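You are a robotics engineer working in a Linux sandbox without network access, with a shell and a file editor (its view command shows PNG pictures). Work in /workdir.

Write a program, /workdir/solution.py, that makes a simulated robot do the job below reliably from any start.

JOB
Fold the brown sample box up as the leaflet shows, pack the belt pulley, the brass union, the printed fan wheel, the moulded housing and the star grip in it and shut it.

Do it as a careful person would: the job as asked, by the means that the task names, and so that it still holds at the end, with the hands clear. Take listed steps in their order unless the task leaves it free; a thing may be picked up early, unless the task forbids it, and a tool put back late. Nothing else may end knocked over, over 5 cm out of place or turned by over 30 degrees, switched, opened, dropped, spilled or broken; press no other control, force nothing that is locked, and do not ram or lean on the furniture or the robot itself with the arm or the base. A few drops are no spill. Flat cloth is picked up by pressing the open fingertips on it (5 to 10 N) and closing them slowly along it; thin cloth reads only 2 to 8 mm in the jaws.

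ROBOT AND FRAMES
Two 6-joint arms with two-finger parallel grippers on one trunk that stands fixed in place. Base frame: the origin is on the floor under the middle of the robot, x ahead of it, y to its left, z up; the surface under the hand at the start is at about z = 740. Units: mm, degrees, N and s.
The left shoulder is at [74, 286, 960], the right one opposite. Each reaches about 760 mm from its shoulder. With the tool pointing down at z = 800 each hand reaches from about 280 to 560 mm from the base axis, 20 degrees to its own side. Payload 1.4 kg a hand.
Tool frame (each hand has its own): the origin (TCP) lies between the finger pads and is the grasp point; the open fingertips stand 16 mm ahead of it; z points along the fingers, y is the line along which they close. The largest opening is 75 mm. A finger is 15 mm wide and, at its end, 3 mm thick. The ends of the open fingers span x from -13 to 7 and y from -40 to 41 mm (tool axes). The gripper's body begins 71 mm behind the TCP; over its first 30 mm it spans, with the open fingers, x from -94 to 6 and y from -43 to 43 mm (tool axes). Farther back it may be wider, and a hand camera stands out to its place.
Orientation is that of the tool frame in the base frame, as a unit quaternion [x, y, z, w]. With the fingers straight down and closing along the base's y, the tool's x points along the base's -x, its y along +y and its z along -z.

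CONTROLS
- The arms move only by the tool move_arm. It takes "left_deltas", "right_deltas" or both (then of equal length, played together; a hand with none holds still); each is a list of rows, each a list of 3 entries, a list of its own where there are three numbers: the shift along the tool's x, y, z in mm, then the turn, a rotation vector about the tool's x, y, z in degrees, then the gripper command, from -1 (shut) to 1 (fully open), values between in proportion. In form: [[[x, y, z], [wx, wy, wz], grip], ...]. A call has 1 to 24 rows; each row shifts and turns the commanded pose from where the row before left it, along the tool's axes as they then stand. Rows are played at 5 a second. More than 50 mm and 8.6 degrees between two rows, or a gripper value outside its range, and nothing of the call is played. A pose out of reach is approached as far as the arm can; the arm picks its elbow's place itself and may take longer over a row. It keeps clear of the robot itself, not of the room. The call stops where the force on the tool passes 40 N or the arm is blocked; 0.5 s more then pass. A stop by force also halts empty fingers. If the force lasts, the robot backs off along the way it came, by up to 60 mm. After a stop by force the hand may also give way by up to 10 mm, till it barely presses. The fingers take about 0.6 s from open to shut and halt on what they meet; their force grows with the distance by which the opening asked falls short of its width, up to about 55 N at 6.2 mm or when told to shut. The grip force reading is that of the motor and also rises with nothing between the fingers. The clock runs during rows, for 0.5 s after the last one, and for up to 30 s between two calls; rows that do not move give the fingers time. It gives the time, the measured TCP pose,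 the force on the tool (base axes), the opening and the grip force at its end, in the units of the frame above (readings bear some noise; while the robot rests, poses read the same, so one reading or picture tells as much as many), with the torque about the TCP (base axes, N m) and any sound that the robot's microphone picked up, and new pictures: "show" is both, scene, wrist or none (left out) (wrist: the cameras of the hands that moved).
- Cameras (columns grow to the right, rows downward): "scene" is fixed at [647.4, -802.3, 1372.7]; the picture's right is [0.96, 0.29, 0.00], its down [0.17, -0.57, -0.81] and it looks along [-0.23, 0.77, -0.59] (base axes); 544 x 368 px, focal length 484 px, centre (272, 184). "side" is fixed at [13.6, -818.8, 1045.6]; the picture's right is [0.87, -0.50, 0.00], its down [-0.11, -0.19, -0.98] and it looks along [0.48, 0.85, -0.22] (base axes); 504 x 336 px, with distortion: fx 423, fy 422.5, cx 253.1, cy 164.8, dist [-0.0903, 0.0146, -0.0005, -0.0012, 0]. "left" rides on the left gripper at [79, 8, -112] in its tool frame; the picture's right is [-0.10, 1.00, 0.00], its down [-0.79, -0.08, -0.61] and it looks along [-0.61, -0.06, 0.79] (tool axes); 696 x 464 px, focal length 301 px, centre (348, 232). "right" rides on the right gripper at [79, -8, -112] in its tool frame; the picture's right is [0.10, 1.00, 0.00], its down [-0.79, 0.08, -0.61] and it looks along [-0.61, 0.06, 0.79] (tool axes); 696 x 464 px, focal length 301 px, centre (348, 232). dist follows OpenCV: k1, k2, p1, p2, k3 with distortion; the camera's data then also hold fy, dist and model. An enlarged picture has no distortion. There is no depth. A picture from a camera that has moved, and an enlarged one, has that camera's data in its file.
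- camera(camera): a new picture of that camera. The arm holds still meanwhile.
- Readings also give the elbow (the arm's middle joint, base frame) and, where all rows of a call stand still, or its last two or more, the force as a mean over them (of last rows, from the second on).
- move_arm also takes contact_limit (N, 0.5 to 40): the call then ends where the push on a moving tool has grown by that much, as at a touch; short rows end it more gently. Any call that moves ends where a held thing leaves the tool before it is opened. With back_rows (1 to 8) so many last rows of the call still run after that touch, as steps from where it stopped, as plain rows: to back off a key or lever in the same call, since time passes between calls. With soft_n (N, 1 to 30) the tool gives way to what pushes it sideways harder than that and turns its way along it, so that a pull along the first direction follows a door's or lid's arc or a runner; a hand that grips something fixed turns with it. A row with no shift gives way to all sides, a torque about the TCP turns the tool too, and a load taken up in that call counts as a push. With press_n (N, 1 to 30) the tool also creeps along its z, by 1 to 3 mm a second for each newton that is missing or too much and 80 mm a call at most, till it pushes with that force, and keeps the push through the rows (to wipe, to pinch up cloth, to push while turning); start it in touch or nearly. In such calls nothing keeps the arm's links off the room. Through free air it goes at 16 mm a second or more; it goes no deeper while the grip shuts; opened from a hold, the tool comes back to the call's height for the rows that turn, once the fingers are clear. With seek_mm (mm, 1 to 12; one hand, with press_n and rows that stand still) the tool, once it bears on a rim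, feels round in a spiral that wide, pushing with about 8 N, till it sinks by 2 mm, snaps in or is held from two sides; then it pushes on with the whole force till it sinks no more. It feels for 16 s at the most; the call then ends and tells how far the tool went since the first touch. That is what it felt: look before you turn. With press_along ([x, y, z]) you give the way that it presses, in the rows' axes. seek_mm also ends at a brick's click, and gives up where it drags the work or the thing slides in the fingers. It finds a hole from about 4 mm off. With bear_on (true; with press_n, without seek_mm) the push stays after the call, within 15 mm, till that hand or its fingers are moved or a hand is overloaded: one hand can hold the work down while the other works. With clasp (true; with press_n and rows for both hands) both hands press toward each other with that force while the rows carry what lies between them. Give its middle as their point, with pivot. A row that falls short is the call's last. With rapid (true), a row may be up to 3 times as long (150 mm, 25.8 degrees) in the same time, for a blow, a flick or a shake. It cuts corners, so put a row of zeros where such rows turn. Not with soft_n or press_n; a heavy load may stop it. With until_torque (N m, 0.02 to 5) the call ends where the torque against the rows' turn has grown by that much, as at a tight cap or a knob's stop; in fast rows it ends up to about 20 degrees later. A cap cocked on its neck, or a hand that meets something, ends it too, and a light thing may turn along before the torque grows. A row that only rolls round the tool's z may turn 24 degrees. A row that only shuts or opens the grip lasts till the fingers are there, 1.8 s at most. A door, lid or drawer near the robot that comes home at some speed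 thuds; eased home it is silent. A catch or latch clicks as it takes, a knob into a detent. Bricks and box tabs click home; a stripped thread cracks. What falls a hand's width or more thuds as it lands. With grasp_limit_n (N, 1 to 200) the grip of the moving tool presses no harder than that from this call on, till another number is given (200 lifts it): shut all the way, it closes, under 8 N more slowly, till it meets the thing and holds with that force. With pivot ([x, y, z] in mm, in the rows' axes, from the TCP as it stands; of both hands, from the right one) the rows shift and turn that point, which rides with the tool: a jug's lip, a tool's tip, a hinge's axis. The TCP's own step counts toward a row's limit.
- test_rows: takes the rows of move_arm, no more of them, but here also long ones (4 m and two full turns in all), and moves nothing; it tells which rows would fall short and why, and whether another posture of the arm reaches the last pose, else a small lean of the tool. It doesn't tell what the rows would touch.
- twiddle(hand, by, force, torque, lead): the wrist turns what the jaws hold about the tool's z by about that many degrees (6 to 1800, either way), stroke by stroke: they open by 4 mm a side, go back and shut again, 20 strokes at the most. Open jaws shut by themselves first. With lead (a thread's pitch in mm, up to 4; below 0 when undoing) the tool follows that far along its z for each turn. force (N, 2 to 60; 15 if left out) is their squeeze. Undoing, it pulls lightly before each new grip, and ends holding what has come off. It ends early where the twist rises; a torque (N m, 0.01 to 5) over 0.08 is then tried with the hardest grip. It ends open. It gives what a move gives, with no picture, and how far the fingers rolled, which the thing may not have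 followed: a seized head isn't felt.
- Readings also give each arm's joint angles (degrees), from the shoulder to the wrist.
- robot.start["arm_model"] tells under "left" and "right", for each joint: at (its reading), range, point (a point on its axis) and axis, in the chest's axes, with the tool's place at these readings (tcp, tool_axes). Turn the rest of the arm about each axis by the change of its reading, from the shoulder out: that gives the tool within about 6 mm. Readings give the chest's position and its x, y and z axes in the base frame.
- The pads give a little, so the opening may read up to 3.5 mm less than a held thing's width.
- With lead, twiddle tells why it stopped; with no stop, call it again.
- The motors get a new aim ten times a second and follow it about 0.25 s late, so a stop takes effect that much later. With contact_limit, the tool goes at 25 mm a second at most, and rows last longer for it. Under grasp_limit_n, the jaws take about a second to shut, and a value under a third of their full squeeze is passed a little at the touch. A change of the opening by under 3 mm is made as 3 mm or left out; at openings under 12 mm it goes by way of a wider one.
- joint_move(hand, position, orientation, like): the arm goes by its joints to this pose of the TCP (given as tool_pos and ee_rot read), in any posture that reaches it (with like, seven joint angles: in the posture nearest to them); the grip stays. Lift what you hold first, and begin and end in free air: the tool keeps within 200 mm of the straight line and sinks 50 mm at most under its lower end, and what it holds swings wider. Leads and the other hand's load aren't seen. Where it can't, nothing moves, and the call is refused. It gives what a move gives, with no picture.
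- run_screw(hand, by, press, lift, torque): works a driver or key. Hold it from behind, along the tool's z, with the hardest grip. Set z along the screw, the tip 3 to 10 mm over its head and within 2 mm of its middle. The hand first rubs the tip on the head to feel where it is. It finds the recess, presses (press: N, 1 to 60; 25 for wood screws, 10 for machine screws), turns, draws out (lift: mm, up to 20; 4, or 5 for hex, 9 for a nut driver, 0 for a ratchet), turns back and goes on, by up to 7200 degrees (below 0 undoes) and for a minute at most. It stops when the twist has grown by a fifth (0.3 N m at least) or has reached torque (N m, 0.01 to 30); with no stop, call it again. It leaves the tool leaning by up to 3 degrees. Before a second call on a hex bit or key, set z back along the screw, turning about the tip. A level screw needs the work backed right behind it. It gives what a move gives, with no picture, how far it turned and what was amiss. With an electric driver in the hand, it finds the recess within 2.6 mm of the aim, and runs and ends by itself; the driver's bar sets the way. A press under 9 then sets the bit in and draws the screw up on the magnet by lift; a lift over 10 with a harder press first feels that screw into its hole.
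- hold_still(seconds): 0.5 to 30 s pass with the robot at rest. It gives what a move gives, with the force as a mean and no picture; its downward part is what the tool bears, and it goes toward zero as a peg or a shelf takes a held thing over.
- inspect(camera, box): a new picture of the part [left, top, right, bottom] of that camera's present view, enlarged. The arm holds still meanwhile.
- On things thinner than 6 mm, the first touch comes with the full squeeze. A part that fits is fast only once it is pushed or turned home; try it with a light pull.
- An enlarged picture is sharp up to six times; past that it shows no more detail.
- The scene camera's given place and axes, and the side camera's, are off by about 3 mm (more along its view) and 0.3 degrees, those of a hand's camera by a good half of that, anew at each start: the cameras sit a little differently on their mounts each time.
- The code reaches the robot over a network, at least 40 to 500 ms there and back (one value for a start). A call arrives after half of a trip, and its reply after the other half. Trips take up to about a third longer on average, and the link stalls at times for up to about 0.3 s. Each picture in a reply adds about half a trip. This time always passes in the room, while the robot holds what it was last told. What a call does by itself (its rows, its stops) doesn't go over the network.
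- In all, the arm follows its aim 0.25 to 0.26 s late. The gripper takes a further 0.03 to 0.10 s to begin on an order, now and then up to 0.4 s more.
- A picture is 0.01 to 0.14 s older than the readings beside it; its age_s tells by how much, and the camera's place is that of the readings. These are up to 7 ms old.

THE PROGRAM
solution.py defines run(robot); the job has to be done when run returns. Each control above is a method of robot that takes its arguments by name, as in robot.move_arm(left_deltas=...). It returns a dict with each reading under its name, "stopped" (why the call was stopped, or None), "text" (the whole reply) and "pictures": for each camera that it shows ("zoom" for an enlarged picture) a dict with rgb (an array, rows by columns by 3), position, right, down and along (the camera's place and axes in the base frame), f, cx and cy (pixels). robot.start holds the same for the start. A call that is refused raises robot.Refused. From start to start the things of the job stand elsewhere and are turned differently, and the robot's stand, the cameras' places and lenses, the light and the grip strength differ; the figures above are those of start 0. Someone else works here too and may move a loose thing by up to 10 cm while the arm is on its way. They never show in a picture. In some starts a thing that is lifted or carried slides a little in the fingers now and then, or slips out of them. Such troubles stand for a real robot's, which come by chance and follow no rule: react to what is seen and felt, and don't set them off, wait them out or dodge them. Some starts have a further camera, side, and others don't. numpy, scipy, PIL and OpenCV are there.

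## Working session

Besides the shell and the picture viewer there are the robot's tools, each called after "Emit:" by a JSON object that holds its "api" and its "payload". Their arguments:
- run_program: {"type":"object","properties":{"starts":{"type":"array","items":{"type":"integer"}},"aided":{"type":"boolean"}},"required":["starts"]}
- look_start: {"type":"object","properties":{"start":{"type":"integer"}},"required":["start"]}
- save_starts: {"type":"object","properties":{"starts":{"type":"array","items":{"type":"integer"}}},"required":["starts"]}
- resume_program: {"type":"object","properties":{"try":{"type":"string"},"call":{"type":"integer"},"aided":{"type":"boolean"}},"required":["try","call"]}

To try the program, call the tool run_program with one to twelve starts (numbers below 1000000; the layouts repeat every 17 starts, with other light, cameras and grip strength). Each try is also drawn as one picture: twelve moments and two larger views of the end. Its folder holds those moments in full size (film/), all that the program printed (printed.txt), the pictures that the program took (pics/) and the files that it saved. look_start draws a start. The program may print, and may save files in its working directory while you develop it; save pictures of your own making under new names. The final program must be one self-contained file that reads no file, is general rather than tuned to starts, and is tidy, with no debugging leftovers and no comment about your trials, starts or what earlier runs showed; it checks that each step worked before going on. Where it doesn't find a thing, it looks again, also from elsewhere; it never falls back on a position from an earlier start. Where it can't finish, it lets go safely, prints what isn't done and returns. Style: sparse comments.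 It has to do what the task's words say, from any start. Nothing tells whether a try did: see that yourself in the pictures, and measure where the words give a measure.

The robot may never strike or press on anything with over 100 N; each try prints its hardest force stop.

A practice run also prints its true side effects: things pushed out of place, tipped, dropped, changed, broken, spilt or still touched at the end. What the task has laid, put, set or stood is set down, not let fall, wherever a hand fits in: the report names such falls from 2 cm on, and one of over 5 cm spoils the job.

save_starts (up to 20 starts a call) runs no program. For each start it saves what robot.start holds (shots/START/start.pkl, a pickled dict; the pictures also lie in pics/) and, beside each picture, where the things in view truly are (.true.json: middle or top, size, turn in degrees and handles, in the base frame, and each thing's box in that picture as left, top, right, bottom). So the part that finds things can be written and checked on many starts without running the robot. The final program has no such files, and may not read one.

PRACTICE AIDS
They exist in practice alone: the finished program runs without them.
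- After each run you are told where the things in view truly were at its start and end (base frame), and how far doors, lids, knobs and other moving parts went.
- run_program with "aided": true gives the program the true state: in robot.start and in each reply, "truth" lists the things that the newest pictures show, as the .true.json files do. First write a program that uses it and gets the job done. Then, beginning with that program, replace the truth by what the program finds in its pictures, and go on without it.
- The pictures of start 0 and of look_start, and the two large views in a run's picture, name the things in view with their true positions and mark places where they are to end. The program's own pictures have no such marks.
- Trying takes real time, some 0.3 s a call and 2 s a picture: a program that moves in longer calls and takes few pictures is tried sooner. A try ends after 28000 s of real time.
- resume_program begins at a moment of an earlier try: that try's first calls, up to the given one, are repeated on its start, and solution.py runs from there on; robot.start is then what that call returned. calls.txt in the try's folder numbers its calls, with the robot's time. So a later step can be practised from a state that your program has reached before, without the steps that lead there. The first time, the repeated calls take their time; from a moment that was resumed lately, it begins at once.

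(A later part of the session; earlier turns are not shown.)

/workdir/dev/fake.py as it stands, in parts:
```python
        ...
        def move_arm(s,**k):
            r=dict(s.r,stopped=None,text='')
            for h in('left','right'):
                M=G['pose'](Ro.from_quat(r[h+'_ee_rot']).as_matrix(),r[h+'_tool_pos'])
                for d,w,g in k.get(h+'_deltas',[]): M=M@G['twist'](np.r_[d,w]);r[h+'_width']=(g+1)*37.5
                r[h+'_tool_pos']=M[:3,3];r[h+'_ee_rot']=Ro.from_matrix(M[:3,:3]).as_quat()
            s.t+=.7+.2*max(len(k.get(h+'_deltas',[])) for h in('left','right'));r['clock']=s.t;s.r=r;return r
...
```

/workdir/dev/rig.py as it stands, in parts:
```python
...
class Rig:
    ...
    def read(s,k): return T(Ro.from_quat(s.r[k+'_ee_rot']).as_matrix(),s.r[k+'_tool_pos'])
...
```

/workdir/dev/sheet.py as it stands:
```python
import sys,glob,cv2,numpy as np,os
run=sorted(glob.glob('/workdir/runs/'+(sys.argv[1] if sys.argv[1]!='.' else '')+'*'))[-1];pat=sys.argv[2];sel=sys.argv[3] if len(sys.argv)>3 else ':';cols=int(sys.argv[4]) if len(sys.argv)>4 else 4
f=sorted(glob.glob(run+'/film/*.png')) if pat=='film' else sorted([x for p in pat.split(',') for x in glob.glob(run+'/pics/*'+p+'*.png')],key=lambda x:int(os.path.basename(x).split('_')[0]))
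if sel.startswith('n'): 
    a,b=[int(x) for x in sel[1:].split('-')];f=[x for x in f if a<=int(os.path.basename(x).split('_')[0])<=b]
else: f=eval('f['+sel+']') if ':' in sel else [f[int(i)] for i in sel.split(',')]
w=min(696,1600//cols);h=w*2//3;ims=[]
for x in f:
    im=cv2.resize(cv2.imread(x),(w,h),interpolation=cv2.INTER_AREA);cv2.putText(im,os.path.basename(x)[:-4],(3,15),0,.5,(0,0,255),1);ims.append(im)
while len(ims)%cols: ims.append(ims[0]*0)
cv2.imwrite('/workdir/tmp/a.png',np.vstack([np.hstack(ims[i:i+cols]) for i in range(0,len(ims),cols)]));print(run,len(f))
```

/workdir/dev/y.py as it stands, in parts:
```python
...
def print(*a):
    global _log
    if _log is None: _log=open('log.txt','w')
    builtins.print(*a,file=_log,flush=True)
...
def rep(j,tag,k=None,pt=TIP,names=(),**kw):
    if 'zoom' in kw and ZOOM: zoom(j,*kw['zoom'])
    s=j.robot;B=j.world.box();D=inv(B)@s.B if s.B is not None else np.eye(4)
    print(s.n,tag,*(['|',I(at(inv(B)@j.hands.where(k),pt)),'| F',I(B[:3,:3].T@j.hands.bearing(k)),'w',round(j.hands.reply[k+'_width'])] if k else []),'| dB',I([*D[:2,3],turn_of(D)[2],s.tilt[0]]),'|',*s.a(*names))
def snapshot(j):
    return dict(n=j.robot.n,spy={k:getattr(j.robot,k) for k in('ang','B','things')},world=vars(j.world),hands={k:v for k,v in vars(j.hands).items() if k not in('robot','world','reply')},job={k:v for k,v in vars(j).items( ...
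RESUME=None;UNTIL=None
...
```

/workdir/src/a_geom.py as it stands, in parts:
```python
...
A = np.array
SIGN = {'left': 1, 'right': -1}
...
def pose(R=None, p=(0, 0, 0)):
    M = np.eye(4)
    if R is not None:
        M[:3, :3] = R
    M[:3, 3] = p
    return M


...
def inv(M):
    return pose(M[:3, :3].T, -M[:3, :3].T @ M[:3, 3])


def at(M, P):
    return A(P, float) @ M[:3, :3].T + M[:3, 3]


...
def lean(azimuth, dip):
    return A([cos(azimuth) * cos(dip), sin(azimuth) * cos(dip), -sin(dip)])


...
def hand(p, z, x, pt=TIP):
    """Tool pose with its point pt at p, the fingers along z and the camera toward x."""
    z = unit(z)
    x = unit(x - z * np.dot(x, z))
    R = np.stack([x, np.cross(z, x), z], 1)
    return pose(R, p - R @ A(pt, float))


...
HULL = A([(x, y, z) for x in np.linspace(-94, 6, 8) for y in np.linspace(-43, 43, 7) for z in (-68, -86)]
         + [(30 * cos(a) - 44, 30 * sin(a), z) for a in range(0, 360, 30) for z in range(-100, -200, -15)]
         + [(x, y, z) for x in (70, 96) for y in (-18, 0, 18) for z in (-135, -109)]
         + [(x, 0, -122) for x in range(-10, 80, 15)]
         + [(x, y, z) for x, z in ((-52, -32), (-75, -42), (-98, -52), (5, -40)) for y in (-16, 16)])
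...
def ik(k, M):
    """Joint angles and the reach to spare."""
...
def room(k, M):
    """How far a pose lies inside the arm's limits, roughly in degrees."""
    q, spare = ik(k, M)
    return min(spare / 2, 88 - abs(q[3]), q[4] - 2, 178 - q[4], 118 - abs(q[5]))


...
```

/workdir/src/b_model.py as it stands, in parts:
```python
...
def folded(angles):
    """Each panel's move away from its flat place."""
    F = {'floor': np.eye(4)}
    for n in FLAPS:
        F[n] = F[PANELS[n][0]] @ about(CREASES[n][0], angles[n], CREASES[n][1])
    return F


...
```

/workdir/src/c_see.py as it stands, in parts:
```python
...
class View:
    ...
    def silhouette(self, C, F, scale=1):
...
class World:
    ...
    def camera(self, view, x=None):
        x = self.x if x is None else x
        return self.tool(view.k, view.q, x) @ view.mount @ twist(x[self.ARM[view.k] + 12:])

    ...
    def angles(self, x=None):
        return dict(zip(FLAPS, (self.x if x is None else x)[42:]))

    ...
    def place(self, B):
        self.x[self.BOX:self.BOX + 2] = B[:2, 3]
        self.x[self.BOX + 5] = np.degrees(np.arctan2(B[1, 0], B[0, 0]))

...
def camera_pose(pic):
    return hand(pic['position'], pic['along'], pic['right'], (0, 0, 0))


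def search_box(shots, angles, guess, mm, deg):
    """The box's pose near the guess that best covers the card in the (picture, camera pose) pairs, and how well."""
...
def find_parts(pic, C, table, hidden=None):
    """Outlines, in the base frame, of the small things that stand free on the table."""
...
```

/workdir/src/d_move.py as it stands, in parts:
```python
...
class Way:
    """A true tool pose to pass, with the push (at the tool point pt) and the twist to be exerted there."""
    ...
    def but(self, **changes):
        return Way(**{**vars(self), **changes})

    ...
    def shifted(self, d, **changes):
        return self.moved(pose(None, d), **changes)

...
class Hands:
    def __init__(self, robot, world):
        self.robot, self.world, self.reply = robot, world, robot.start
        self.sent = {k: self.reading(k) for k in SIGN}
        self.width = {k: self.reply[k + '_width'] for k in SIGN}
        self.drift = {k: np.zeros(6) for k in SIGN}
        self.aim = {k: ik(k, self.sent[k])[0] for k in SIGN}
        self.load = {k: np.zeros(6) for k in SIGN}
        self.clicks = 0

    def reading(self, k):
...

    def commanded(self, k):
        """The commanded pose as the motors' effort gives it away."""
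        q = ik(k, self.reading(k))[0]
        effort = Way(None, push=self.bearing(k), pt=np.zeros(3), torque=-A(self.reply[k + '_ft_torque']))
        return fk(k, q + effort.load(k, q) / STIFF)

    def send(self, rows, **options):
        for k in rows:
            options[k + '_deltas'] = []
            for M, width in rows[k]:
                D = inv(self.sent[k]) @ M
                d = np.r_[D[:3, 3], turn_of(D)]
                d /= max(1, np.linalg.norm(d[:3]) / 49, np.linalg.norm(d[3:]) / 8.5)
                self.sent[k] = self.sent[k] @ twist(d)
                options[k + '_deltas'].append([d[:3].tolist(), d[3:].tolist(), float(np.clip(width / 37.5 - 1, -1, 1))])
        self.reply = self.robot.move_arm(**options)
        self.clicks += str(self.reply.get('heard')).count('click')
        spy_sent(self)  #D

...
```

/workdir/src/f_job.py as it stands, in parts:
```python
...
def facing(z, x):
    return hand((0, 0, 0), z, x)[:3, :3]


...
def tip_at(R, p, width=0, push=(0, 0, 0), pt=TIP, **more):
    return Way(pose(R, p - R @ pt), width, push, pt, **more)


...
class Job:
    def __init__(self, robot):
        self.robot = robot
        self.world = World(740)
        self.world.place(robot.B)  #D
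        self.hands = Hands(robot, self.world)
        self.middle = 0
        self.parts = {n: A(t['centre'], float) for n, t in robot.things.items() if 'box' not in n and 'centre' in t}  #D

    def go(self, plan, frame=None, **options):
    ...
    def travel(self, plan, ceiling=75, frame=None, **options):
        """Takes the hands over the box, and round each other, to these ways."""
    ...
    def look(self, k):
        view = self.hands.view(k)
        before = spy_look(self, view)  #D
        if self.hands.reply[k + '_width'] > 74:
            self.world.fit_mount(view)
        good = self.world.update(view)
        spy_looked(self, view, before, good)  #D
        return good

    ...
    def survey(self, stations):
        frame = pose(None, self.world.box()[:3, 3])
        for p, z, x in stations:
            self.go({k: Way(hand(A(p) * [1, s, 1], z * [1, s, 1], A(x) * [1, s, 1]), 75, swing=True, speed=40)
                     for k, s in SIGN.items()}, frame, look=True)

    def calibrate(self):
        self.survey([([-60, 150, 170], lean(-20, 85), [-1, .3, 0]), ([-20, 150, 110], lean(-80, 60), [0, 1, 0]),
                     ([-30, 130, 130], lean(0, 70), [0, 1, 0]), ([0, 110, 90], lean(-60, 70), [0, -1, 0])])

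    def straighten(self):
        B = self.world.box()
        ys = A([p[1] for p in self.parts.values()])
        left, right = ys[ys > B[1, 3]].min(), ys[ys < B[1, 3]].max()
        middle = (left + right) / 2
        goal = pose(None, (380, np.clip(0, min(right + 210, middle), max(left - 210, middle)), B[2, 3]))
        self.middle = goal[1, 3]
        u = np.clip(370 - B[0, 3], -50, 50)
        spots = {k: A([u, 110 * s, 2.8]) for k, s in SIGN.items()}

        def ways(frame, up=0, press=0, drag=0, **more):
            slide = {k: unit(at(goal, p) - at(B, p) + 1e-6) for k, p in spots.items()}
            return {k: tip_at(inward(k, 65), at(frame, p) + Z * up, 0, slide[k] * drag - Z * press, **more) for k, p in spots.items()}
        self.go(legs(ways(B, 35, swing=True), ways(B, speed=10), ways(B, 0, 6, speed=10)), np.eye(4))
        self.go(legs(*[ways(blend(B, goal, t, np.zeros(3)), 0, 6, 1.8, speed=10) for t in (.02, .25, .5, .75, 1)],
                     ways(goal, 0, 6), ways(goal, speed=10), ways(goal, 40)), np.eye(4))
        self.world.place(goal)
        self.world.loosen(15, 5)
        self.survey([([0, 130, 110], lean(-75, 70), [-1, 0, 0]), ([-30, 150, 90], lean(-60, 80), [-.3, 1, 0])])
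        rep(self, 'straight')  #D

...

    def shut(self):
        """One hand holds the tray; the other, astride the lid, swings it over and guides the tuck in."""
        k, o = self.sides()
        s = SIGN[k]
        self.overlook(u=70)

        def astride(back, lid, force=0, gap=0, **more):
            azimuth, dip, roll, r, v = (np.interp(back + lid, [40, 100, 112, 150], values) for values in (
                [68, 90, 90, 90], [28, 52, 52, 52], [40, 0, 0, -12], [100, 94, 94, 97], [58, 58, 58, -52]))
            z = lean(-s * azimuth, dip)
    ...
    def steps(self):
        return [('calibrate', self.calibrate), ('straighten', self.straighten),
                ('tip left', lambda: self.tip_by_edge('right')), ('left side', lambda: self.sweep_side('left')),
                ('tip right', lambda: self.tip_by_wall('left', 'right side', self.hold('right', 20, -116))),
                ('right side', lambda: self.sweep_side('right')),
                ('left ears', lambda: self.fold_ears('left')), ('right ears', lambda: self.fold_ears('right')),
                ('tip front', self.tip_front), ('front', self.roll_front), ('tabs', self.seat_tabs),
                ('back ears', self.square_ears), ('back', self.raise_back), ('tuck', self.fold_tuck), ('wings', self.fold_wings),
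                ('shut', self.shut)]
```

```bash
cd /workdir && python3 - <<'E'
s=open('src/f_job.py').read()
s=s.replace("""        self.world.place(robot.B)  #D
""","").replace("""        self.parts = {n: A(t['centre'], float) for n, t in robot.things.items() if 'box' not in n and 'centre' in t}  #D
""","""        self.views = {}
        self.parts = []
        self.spots = [(-22, 50), (-22, -50), (-22, 0), (32, 25), (32, -25)]
""")
s=s.replace("""        view = self.hands.view(k)
        before""","""        view = self.views[k] = self.hands.view(k)
        before""")
s=s.replace("""        frame = pose(None, self.world.box()[:3, 3])
""","""        frame = pose(None, np.clip(self.world.box()[:3, 3], [340, -70, 0], [450, 70, 2000]))
""")
s=s.replace("""    def calibrate(self):
""","""    def parts_seen(self, k):
        view = self.views[k]
        C = self.world.camera(view)
        box = view.silhouette(inv(C) @ self.world.box(), folded(self.world.angles()))
        return find_parts(view.pic, C, self.world.box()[2, 3], cv2.dilate(box, np.ones((9, 9))) > 0)

    def calibrate(self):
        pic = self.robot.start['pictures']['scene']
        B, cover = search_box([(pic, camera_pose(pic))], self.world.angles(), pose(None, (400, 0, 740)), 260, 60)
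        self.world.place(B)
        self.parts = find_parts(pic, camera_pose(pic), B[2, 3])
""")
s=s.replace("""([0, 110, 90], lean(-60, 70), [0, -1, 0])])
""","""([0, 110, 90], lean(-60, 70), [0, -1, 0])])
        self.scan(*SIGN)
        self.parts += [p for k in SIGN for p in self.parts_seen(k)]
        rep(self, 'calibrated')  #D
        print('parts', *[I(p.mean(0)) + ',' for p in self.parts])  #D

    def scan(self, *hands, x=380, y=230):
        \"\"\"Looks down on the table beside the box.\"\"\"
        self.go({k: Way(hand([x, y * SIGN[k], 900], lean(-90 * SIGN[k], 85), -X + Y * SIGN[k] * .3), 75, swing=True, speed=40)
                 for k in hands}, np.eye(4), look=True)
""")
s=s.replace("""        ys = A([p[1] for p in self.parts.values()])
""","""        ys = A([-500, 500] + [p[:, 1].mean() for p in self.parts if 200 < p[:, 0].mean() < 620])
""")
s=s.replace("""    def shut(self):
""","""    def grasp(self, k, part, others):
        \"\"\"The way to take a part across a narrow side, with room for the fingers and the arm.\"\"\"
        options = []
        for azimuth in range(0, 360, 5):
            R = facing(-Z, lean(azimuth, 0))
            flat = part @ R[:2, :2]
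            centre = R[:2, :2] @ (flat.min(0) + flat.max(0)) / 2
            width = np.ptp(flat[:, 1])
            way = tip_at(R, A([*centre, self.world.box()[2, 3] + 3.5]), min(75, width + 20))
            fingers = at(way.M, [[x, s * (way.width / 2 + 3), 16] for x in (5, -8, -20) for s in (1, -1)])[:, :2]
            clear = min([12] + [-cv2.pointPolygonTest(p, tuple(f), True) for p in others for f in fingers])
            cost = width + abs(ik(k, way.M)[0][5] - 40) / 40 - clear - 3 * min(room(k, way.M) - 8, 0)
            options.append((cost - min(at(way.M, HULL)[:, 0].min() - 185, 0), way))
        return min(options, key=lambda option: option[0])[1]

    def pick(self, k, part, others):
        \"\"\"True if the hand has come up with the part.\"\"\"
        for _ in range(3):
            way = self.grasp(k, part, others)
            self.travel({k: way.shifted(Z * 62, width=75)}, frame=np.eye(4), ceiling=70, look=True)
            seen = sorted(self.parts_seen(k), key=lambda p: np.linalg.norm(p.mean(0) - part.mean(0)))
            if not seen or not self.within_reach(k, seen[0]):
                return False
            moved, part, others = np.linalg.norm(seen[0].mean(0) - part.mean(0)), seen[0], seen[1:]
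            if moved < 25:
                break
        way = self.grasp(k, part, others)
        self.go({k: [way.shifted(Z * 30), way.but(speed=10)]}, np.eye(4), rest=1)
        self.hands.squeeze(k, 25)
        rep(self, f'took {I(part.mean(0))} {way.width - 20:.0f}', k)  #D
        self.go({k: way.shifted(Z * 60, width=0, speed=20)}, np.eye(4), carrying=True)
        return self.hands.reply[k + '_width'] > 10

    def within_reach(self, k, part):
        return part[:, 0].mean() > 180 and room(k, hand([*part.mean(0), 750], -Z, -X)) > 0

    def put(self, k):
        u, v = max(self.spots, key=lambda spot: spot[1] * SIGN[k])
        R = facing(-Z, Y * (np.sign(v) if abs(v) > 30 else SIGN[k]))
        way = tip_at(R, A([u, v, 6.3]), 0)
        self.travel({k: way.shifted(Z * 58)}, ceiling=66, look=True, carrying=True)
        width = self.hands.reply[k + '_width']
        self.go({k: [way.shifted(Z * 50), way.shifted(Z * 12, speed=12), way.but(speed=5, push=-2 * Z)]}, rest=2, carrying=True)
        rep(self, 'put', k)  #D
        way = way.but(width=width + 9)
        self.go({k: [way.but(push=-2 * Z), way.but(push=-2 * Z), way.but(push=-2 * Z), way, way.shifted(Z * 20, speed=10), way.shifted(Z * 62)]})
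        self.spots.remove((u, v))

    def pack(self):
        self.scan(*SIGN)
        for k in SIGN:
            for _ in range(6):
                seen = self.parts_seen(k)
                mine = [p for p in seen if self.within_reach(k, p) and (p[:, 1].mean() - self.middle) * SIGN[k] > 0]
                print('parts', *[I(p.mean(0)) + ',' for p in seen])  #D
                if not mine:
                    break
                if self.pick(k, mine[0], [p for p in seen if p is not mine[0]]):
                    self.put(k)
                self.scan(k)
        self.hands.limit = 200

    def shut(self):
""")
s=s.replace("""                ('shut', self.shut)]""","""                ('pack', self.pack), ('shut', self.shut)]""")
open('src/f_job.py','w').write(s)
s=open('src/d_move.py').read()
s=s.replace("""        self.clicks = 0
""","""        self.clicks, self.limit = 0, 200
""")
s=s.replace("self.robot.move_arm(**options)","self.robot.move_arm(grasp_limit_n=self.limit, **options)")
s=s.replace("""    def commanded(self""","""    def squeeze(self, k, force):
        self.width[k], self.limit = 0, force
        self.send({k: [(self.sent[k], 0)] * 4})

    def commanded(self""")
open('src/d_move.py','w').write(s)
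E
sed -i 's/^    G\[.Hands.\].joints=.*/&\n    G["Job"].parts_seen=lambda s,k:[np.array([[x+a,y+b] for a,b in((-19,-14),(19,-14),(19,14),(-19,14))],np.float32) for x,y in [t["centre"][:2] for t in {t["name"]:t for t in tr if "box" not in t["name"] and "centre" in t}.values()]][:len(s.spots)]/; s/r\[h+._width.\]=(g+1)\*37.5/r[h+"_width"]=max((g+1)*37.5,30*(k.get("grasp_limit_n",200)<100))/' dev/fake.py
dev/b && SKIP="right side,left ears,right ears,tip front,wings" python3 dev/fake.py 13 5 14 15 11 0; dev/b "from=048_start13:shut:pack" FEED=False
```

```text
resume 048_start13 call 169Traceback (most recent call last):
  File "/workdir/dev/fake.py", line 22, in <module>
    r=R();G['run'](r);print('layout',n,'sim time',round(r.t));step='';tb=False;seen=set()
          ~~~~~~~~^^^
  File "<string>", line 1349, in run
_pickle.PicklingError: Can't pickle <class 'View'>: attribute lookup View on builtins failed
```

```bash
cd /workdir && sed -i "s/if k not in('robot','world','hands')})/if k not in('robot','world','hands','views')})/" dev/y.py && dev/b && SKIP="right side,left ears,right ears,tip front,wings" python3 dev/fake.py 13 5 14 15 11 0; dev/b "from=048_start13:shut:pack" FEED=False
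```

```text
layout 13 sim time 587
   pack LIMIT 210 left 50 36 94 50 90 140 122
layout 5 sim time 615
   calibrate CLASH 2 hands 6
   calibrate LIMIT 3 right 33 13 129 19 81 123 241
   pack LIMIT 215 left 47 32 100 48 90 137 140
layout 14 sim time 597
   pack CLASH 195 hands 11
   pack LIMIT 211 left 54 44 81 56 90 144 86
layout 15 sim time 590
   calibrate CLASH 2 hands 8
   calibrate LIMIT 3 left 32 15 127 20 81 122 232
   pack CLASH 202 hands 9
   pack LIMIT 210 left 51 37 92 51 90 141 115
layout 11 sim time 590
   pack LIMIT 210 left 49 35 96 49 90 139 126
layout 0 sim time 591
   pack CLASH 202 hands -14
   pack LIMIT 210 left 53 41 85 54 90 143 97
resume 048_start13 call 169
```

```bash
cd /workdir && python3 - <<'E'
s=open('src/f_job.py').read()
s=s.replace("x=380, y=230","x=370, y=280")
s=s.replace("R = facing(-Z, Y * (np.sign(v) if abs(v) > 30 else SIGN[k]))","R = facing(-Z, Y * SIGN[k])")
s=s.replace("(32, 25), (32, -25)]","(30, 25), (30, -25)]")
s=s.replace("([-30, 130, 130], lean(0, 70), [0, 1, 0])","([-20, 145, 130], lean(0, 72), [-.25, 1, 0])")
open('src/f_job.py','w').write(s)
E
dev/b && SKIP="right side,left ears,right ears,tip front,wings" python3 dev/fake.py 13 5 14 15 0; dev/b "from=048_start13:shut:pack" FEED=False
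```

```text
layout 13 sim time 587
layout 5 sim time 619
   calibrate LIMIT 3 right 33 13 129 19 81 123 241
layout 14 sim time 596
   pack CLASH 211 hands 7
layout 15 sim time 590
   calibrate LIMIT 3 left 32 15 127 20 81 122 232
layout 0 sim time 591
resume 048_start13 call 169
```

Emit:
{"api": "resume_program", "payload": {"try": "048_start13", "call": 169, "aided": true}}

```text
start 13: the program ran to its end; ended at 614 s after 57 calls; force stops 0; side effects: none; picture: runs/053_start13/film.png
truly, at the start (base frame, mm): brown sample box middle [404.0, -59.0, 741.0], turned -89.0 degrees; belt pulley middle [320.0, 217.0, 748.0], turned -58.0 degrees; brown sample box inside top [406.0, -59.0, 743.0], turned -89.0 degrees; brass union middle [452.0, 261.0, 749.0], turned -21.0 degrees; printed fan wheel middle [285.0, -249.0, 749.0], turned -98.0 degrees; moulded housing middle [430.0, -262.0, 748.0], turned 105.0 degrees; star grip middle [356.0, -331.0, 749.0], turned -88.0 degrees; brown sample box right front ear middle [313.0, -175.0, 741.0], turned to -0.0 degrees (shut 90.0, open 0.0); brown sample box right side middle [407.0, -173.0, 741.0], turned to 0.0 degrees (shut 90.0, open 0.0); brown sample box left front ear middle [307.0, 53.0, 741.0], turned to -0.0 degrees (shut 90.0, open 0.0); brown sample box front wall middle [312.0, -61.0, 741.0], turned to -0.0 degrees (shut 90.0, open 0.0); brown sample box wall top middle [286.0, -62.0, 741.0], turned to -0.0 degrees (shut 90.0, open 0.0); brown sample box inner wall middle [261.0, -62.0, 741.0], turned to 0.0 degrees (shut 90.0, open 0.0); brown sample box right back ear middle [498.0, -170.0, 741.0], turned to 0.0 degrees (shut 90.0, open 0.0); brown sample box left side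 middle [401.0, 55.0, 741.0], turned to 0.0 degrees (shut 90.0, open 0.0); brown sample box back wall middle [496.0, -56.0, 741.0], turned to -0.0 degrees (shut 90.0, open 0.0)
truly, at the end (base frame, mm): brown sample box middle [340.0, 0.0, 741.0], turned -94.0 degrees; belt pulley middle [366.0, 24.0, 751.0], turned 179.0 degrees; brown sample box inside top [342.0, 0.0, 743.0], turned -94.0 degrees; brass union middle [316.0, 55.0, 752.0], turned 146.0 degrees; printed fan wheel middle [285.0, -249.0, 749.0], turned -98.0 degrees; moulded housing middle [314.0, -43.0, 751.0], turned -96.0 degrees; star grip middle [367.0, -18.0, 752.0], turned -2.0 degrees; brown sample box wall top middle [274.0, 4.0, 787.0], turned to 84.1 degrees (shut 90.0, open 0.0); brown sample box lid middle [347.0, -1.0, 786.0], turned to 93.1 degrees (shut 90.0, open 0.0); brown sample box lid flap middle [282.0, 3.0, 767.0], turned to 86.4 degrees (shut 90.0, open 0.0); brown sample box inner wall middle [278.0, 4.0, 765.0], turned to 94.9 degrees (shut 90.0, open 0.0); brown sample box front wall middle [271.0, 4.0, 764.0], turned to 89.4 degrees (shut 90.0, open 0.0); brown sample box left side middle [346.0, 91.0, 764.0], turned to 90.9 degrees (shut 90.0, open 0.0); brown sample box left lid wing middle [350.0, 82.0, 770.0], turned to 102.9 degrees (shut 90.0, open 0.0); brown sample box right front ear middle [270.0, -59.0, 764.0], turned to 89.6 degrees (shut 90.0, open 0.0); brown sample box right lid wing middle [339.0, -85.0, 769.0], turned to 97.9 degrees (shut 90.0, open 0.0)
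truly, parts that move: brown sample box right front ear turns from 90 (shut) to 0 (open) degrees: -0 at the start, -0 to 89.6 on the way, 89.6 at the end; brown sample box right side turns from 90 (shut) to 0 (open) degrees: 0 at the start, 0 to 89.9 on the way, 89.8 at the end; brown sample box left front ear turns from 90 (shut) to 0 (open) degrees: -0 at the start, -0 to 89.6 on the way, 89.6 at the end; brown sample box front wall turns from 90 (shut) to 0 (open) degrees: -0 at the start, -0 to 89.4 on the way, 89.4 at the end; brown sample box wall top turns from 90 (shut) to 0 (open) degrees: -0 at the start, -0 to 84.1 on the way, 84.1 at the end; brown sample box inner wall turns from 90 (shut) to 0 (open) degrees: 0 at the start, 0 to 94.9 on the way, 94.9 at the end; brown sample box right back ear turns from 90 (shut) to 0 (open) degrees: 0 at the start, 0 to 90 on the way, 90 at the end; brown sample box left side turns from 90 (shut) to 0 (open) degrees: 0 at the start, 0 to 90.9 on the way, 90.9 at the end
```

```bash
cd /workdir && dev/lg | cut -c1-200| grep -v "CLASH 1[3-6].*box"; python3 dev/sheet.py . left,right -24: 6
```

```text
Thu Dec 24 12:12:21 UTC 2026
== runs/053_start13
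# pack 169 448
  look 170 left [209  33] [ 5.  -0.3 -0. ]
  look 170 right [199  22] [ 1.7  1.9 -0.1]
parts 423 -260, 446 265, 312 221,
  look 171 left [0 0] [-0. -0.  0.]
173 took 445 268 30 | 98 266 3 | F 2 0 -1 w 34 | dB 9 -2 -0 0 |
  look 176 left [138  42] [-2.2 -2.5  0.1]
177 put | -27 51 6 | F -2 1 -4 w 34 | dB 7 -5 -0 0 |
  look 179 left [205  32] [3.4 0.6 0. ]
parts 422 -254, 309 222,
182 took 312 220 38 | -35 216 4 | F 0 -0 -0 w 37 | dB 7 -4 0 0 |
  look 185 left [159  43] [ 0.4 -2.3 -0.2]
186 put | 26 25 7 | F -1 1 -3 w 37 | dB 7 -6 -0 0 |
  look 188 left [207  32] [ 2.3  1.7 -0. ]
parts 426 -257,
parts 444 265, 423 -255, 355 -328,
  look 189 right [0 0] [ 0.  -0.   0.1]
191 took 427 -255 30 | 98 -259 2 | F -1 0 -0 w 28 | dB 10 -5 -0 0 |
195 put | -21 -46 6 | F 2 1 -3 w 28 | dB 9 -5 -0 0 |
  look 197 right [192  22] [ 2.1  0.8 -0.2]
parts 352 -324,
  look 198 right [0 0] [0. 0. 0.]
200 took 355 -327 28 | 23 -331 2 | F -2 1 -1 w 34 | dB 10 -5 -0 0 |
203 put | 30 -21 5 | F 1 1 -3 w 34 | dB 9 -5 -0 0 |
  look 205 right [200  25] [ 1.5 -0.8 -0.1]
parts
# shut 205 565
208 astride | -31 89 49 | F 3 -0 -15 w 0 | dB 9 -5 0 0 | 37.5 1.4 67.3 (100.8) 97.9
209 upright | -31 88 49 | F 2 0 -14 w 0 | dB 6 -6 -2 0 | (37.5) 21.7 67.3 100.8 97.9
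211 l64 | -31 87 49 | F 1 0 -15 w 0 | dB 6 -6 -2 0 | (37.5) 64.8 67.0 100.8 (97.9)
214 push 0.4 -51 53 60 23 52 75 | -14 56 69 | F 2 2 -2 w 75 | dB 6 -6 -2 0 | 87.9 64.6 102.5 100.8 (97.9)
216 down -56 55 44 17 55 59 | -20 59 53 | F 0 1 -8 w 75 | dB 6 -6 -2 0 | 88.2 83.1 101.0 100.8 (97.9)
218 forth -56 55 44 17 54 59 | -20 58 53 | F -5 2 -5 w 75 | dB 6 -6 -2 0 | 88.1 83.8 100.6 100.8 (97.9)
220 off -72 58 58 3 56 57 | -35 61 59 | F -3 -1 -2 w 75 | dB 6 -6 -2 0 | 90.6 84.3 94.7 105.5 (97.9)
222 up | -46 61 79 | F 1 0 1 w 75 | dB 5 -6 -2 0 | (90.6) 85.3 91.2 103.5 (97.9)
224 pressed | -54 4 51 | F 1 0 -14 w 26 | dB 5 -6 -2 0 | (90.6) 93.1 86.5 102.9 97.9
226 free | -47 6 108 | F 5 4 3 w 26 | dB 5 -6 -2 0 | (90.6) 93.1 86.4 102.9 97.9
sync median [ 8.1 11. ] 90% [17.1 20.9] last [ 5.  13.5]
/workdir/runs/053_start13 16
```

View /workdir/tmp/a.png

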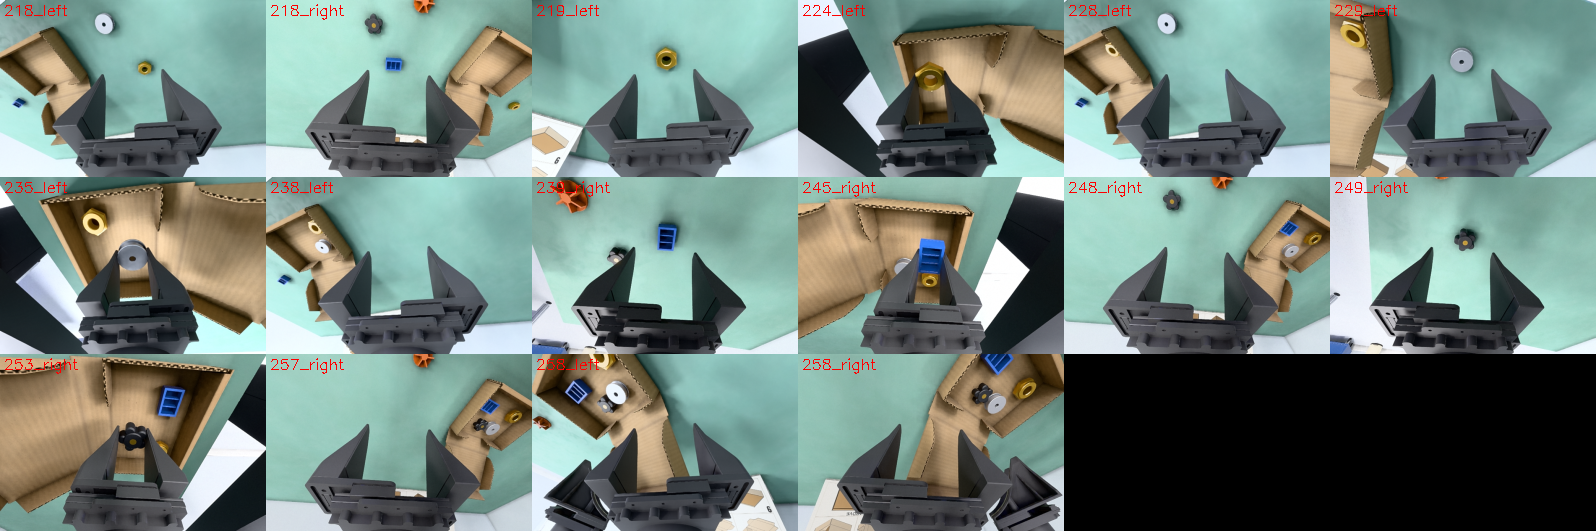

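```bash
cd /workdir && wc -l src/*.py dev/*.py && cat src/a_geom.py
```

```text
   169 src/a_geom.py
    72 src/b_model.py
   289 src/c_see.py
   140 src/d_move.py
   594 src/f_job.py
    94 dev/base.py
    21 dev/e1.py
    21 dev/e2.py
    32 dev/e3.py
    52 dev/e4.py
    46 dev/e5.py
    43 dev/e6.py
    26 dev/fake.py
    17 dev/p1.py
    21 dev/p2.py
    12 dev/p3.py
    30 dev/quick.py
    19 dev/r1.py
    49 dev/rig.py
    11 dev/sheet.py
    14 dev/t1.py
    12 dev/trace.py
    62 dev/x.py
    85 dev/y.py
  1931 total
"""Folds the mailer box, packs the five parts and shuts the lid."""
import re

import cv2
import numpy as np
from scipy.spatial.distance import cdist
from scipy.spatial.transform import Rotation

A = np.array
SIGN = {'left': 1, 'right': -1}
OTHER = {'left': 'right', 'right': 'left'}
X, Y, Z = np.eye(3)


class Failed(Exception):
    pass


def pose(R=None, p=(0, 0, 0)):
    M = np.eye(4)
    if R is not None:
        M[:3, :3] = R
    M[:3, 3] = p
    return M


def unit(v):
    return A(v, float) / np.linalg.norm(v)


def rot(axis, deg):
    x, y, z = unit(axis)
    K = A([[0, -z, y], [z, 0, -x], [-y, x, 0]])
    return np.eye(3) + sin(deg) * K + (1 - cos(deg)) * K @ K


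def sin(deg):
    return np.sin(np.radians(deg))


def cos(deg):
    return np.cos(np.radians(deg))


def inv(M):
    return pose(M[:3, :3].T, -M[:3, :3].T @ M[:3, 3])


def at(M, P):
    return A(P, float) @ M[:3, :3].T + M[:3, 3]


def turn_of(M):
    return Rotation.from_matrix(M[:3, :3]).as_rotvec(degrees=True)


def twist(d):
    return pose(Rotation.from_rotvec(d[3:6], degrees=True).as_matrix(), d[:3])


def about(axis, deg, p):
    R = rot(axis, deg)
    return pose(R, p - R @ A(p, float))


def blend(M0, M1, t, pt):
    R = M0[:3, :3] @ Rotation.from_rotvec(turn_of(inv(M0) @ M1) * t, degrees=True).as_matrix()
    return pose(R, at(M0, pt) * (1 - t) + at(M1, pt) * t - R @ pt)


def apart(M0, M1):
    return np.linalg.norm(M1[:3, 3] - M0[:3, 3])


def lean(azimuth, dip):
    return A([cos(azimuth) * cos(dip), sin(azimuth) * cos(dip), -sin(dip)])


TIP = A([0, 0, 16.])


def hand(p, z, x, pt=TIP):
    """Tool pose with its point pt at p, the fingers along z and the camera toward x."""
    z = unit(z)
    x = unit(x - z * np.dot(x, z))
    R = np.stack([x, np.cross(z, x), z], 1)
    return pose(R, p - R @ A(pt, float))


def finger_points(width=0):
    """Points on the long edges of both fingers."""
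    z = np.arange(16, -56, -1.)
    back, thick = (np.interp(-z, [-16, -13, 12, 32, 52], v) for v in ([-4, -9, -33, -52, -98], [2, 2.5, 6, 14, 22]))
    front = np.interp(-z, [-16, -13], [3, 5])
    return np.vstack([np.c_[x, s * (width / 2 + y), z] for x in (back, front) for y in (0 * z, thick) for s in (1, -1)])


HULL = A([(x, y, z) for x in np.linspace(-94, 6, 8) for y in np.linspace(-43, 43, 7) for z in (-68, -86)]
         + [(30 * cos(a) - 44, 30 * sin(a), z) for a in range(0, 360, 30) for z in range(-100, -200, -15)]
         + [(x, y, z) for x in (70, 96) for y in (-18, 0, 18) for z in (-135, -109)]
         + [(x, 0, -122) for x in range(-10, 80, 15)]
         + [(x, y, z) for x, z in ((-52, -32), (-75, -42), (-98, -52), (5, -40)) for y in (-16, 16)])


# ---------------------------------------------------------------- arm

STIFF = np.radians([80, 80, 80, 10, 10, 10])
LIMITS = A([[-145, -86, 19, -87.5, 2.5, -117.5], [170, 116, 173, 87.5, 177.5, 117.5]])
FRICTION = A([.1, .35, .22, .22, .26, .2])
FLEX = A([0, .034, .067, .45, .7, 0])
MASSES = [(0, [0, 0, 0]), (1.4, [0, 0, 132]), (1, [-50, 0, 125]), (.45, [0, 0, 50]), (.4, [0, 0, 20]), (.75, [3, 0, 70])]


def chain(k, q):
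    s = SIGN[k]
    axes = [-s * Z, Y, Y, Y, -s * X, -s * Z]
    steps = [(60, 300 * s, 960), (20, 0, 0), (0, 0, 264), (-60, 0, 245), (0, 0, 74), (0, 0, 0)]
    M, joints = np.eye(4), []
    for axis, step, a in zip(axes, steps, q - A([0, 0, 0, 0, 90, 0])):
        M = M @ pose(rot(axis, a), step)
        joints.append((M[:3, :3] @ axis, M))
    return joints, M @ pose(None, (44, 0, 166.3))


def fk(k, q):
    return chain(k, q)[1]


def ik(k, M):
    """Joint angles and the reach to spare."""
    s = SIGN[k]
    z, x = M[:3, 2], M[:3, 0]
    W = at(M, [-44, 0, -166.3]) - [60, 300 * s, 960]
    az = np.arctan2(W[1], W[0])
    r = A([np.cos(az), np.sin(az), 0])
    pitch = np.arctan2(z @ r, z[2]) % (2 * np.pi)
    side = np.arcsin(np.clip(z @ np.cross(Z, r), -1, 1))
    a, b = np.hypot(W[0], W[1]) - 20 - 74 * np.sin(pitch), W[2] - 74 * np.cos(pitch)
    d = np.hypot(a, b)
    e = np.arccos(np.clip((d * d - 264 ** 2 - 252.2 ** 2) / (2 * 264 * 252.2), -1, 1))
    q2 = np.arctan2(a, b) - np.arctan2(252.2 * np.sin(e), 264 + 252.2 * np.cos(e))
    x0 = r * np.cos(pitch) - Z * np.sin(pitch)
    roll = np.arctan2(np.cross(x0, x) @ z, x0 @ x)
    q = np.degrees([-s * az, q2, e, pitch - q2 - e, s * side, -s * roll])
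    return q + [0, 0, 13.76, -13.76, 90, 0], 516.2 - d


def room(k, M):
    """How far a pose lies inside the arm's limits, roughly in degrees."""
    q, spare = ik(k, M)
    return min(spare / 2, 88 - abs(q[3]), q[4] - 2, 178 - q[4], 118 - abs(q[5]))


def gap(left, right):
    """The distance between the two grippers and wrists."""
    points = []
    for k, M in zip(SIGN, (left, right)):
        wrist = chain(k, ik(k, M)[0])[0][3][1]
        points.append(np.vstack([at(M, HULL), at(wrist, [[-65, 0, 75], [-5, 0, 30], [0, 0, -3]])]))
    radius = np.r_[np.full(len(HULL), 4), 38, 48, 52]
    return (cdist(*points) - radius - radius[:, None]).min()


def sag(k, q):
    joints = chain(k, q)[0]
    loads = [(m, at(M, c)) for (m, c), (_, M) in zip(MASSES, joints)]
    torque = [sum(m * (p - M[:3, 3]) for m, p in loads[i:]) @ np.cross(axis, Z) * .00981
              for i, (axis, M) in enumerate(joints)]
    return FLEX * torque
```

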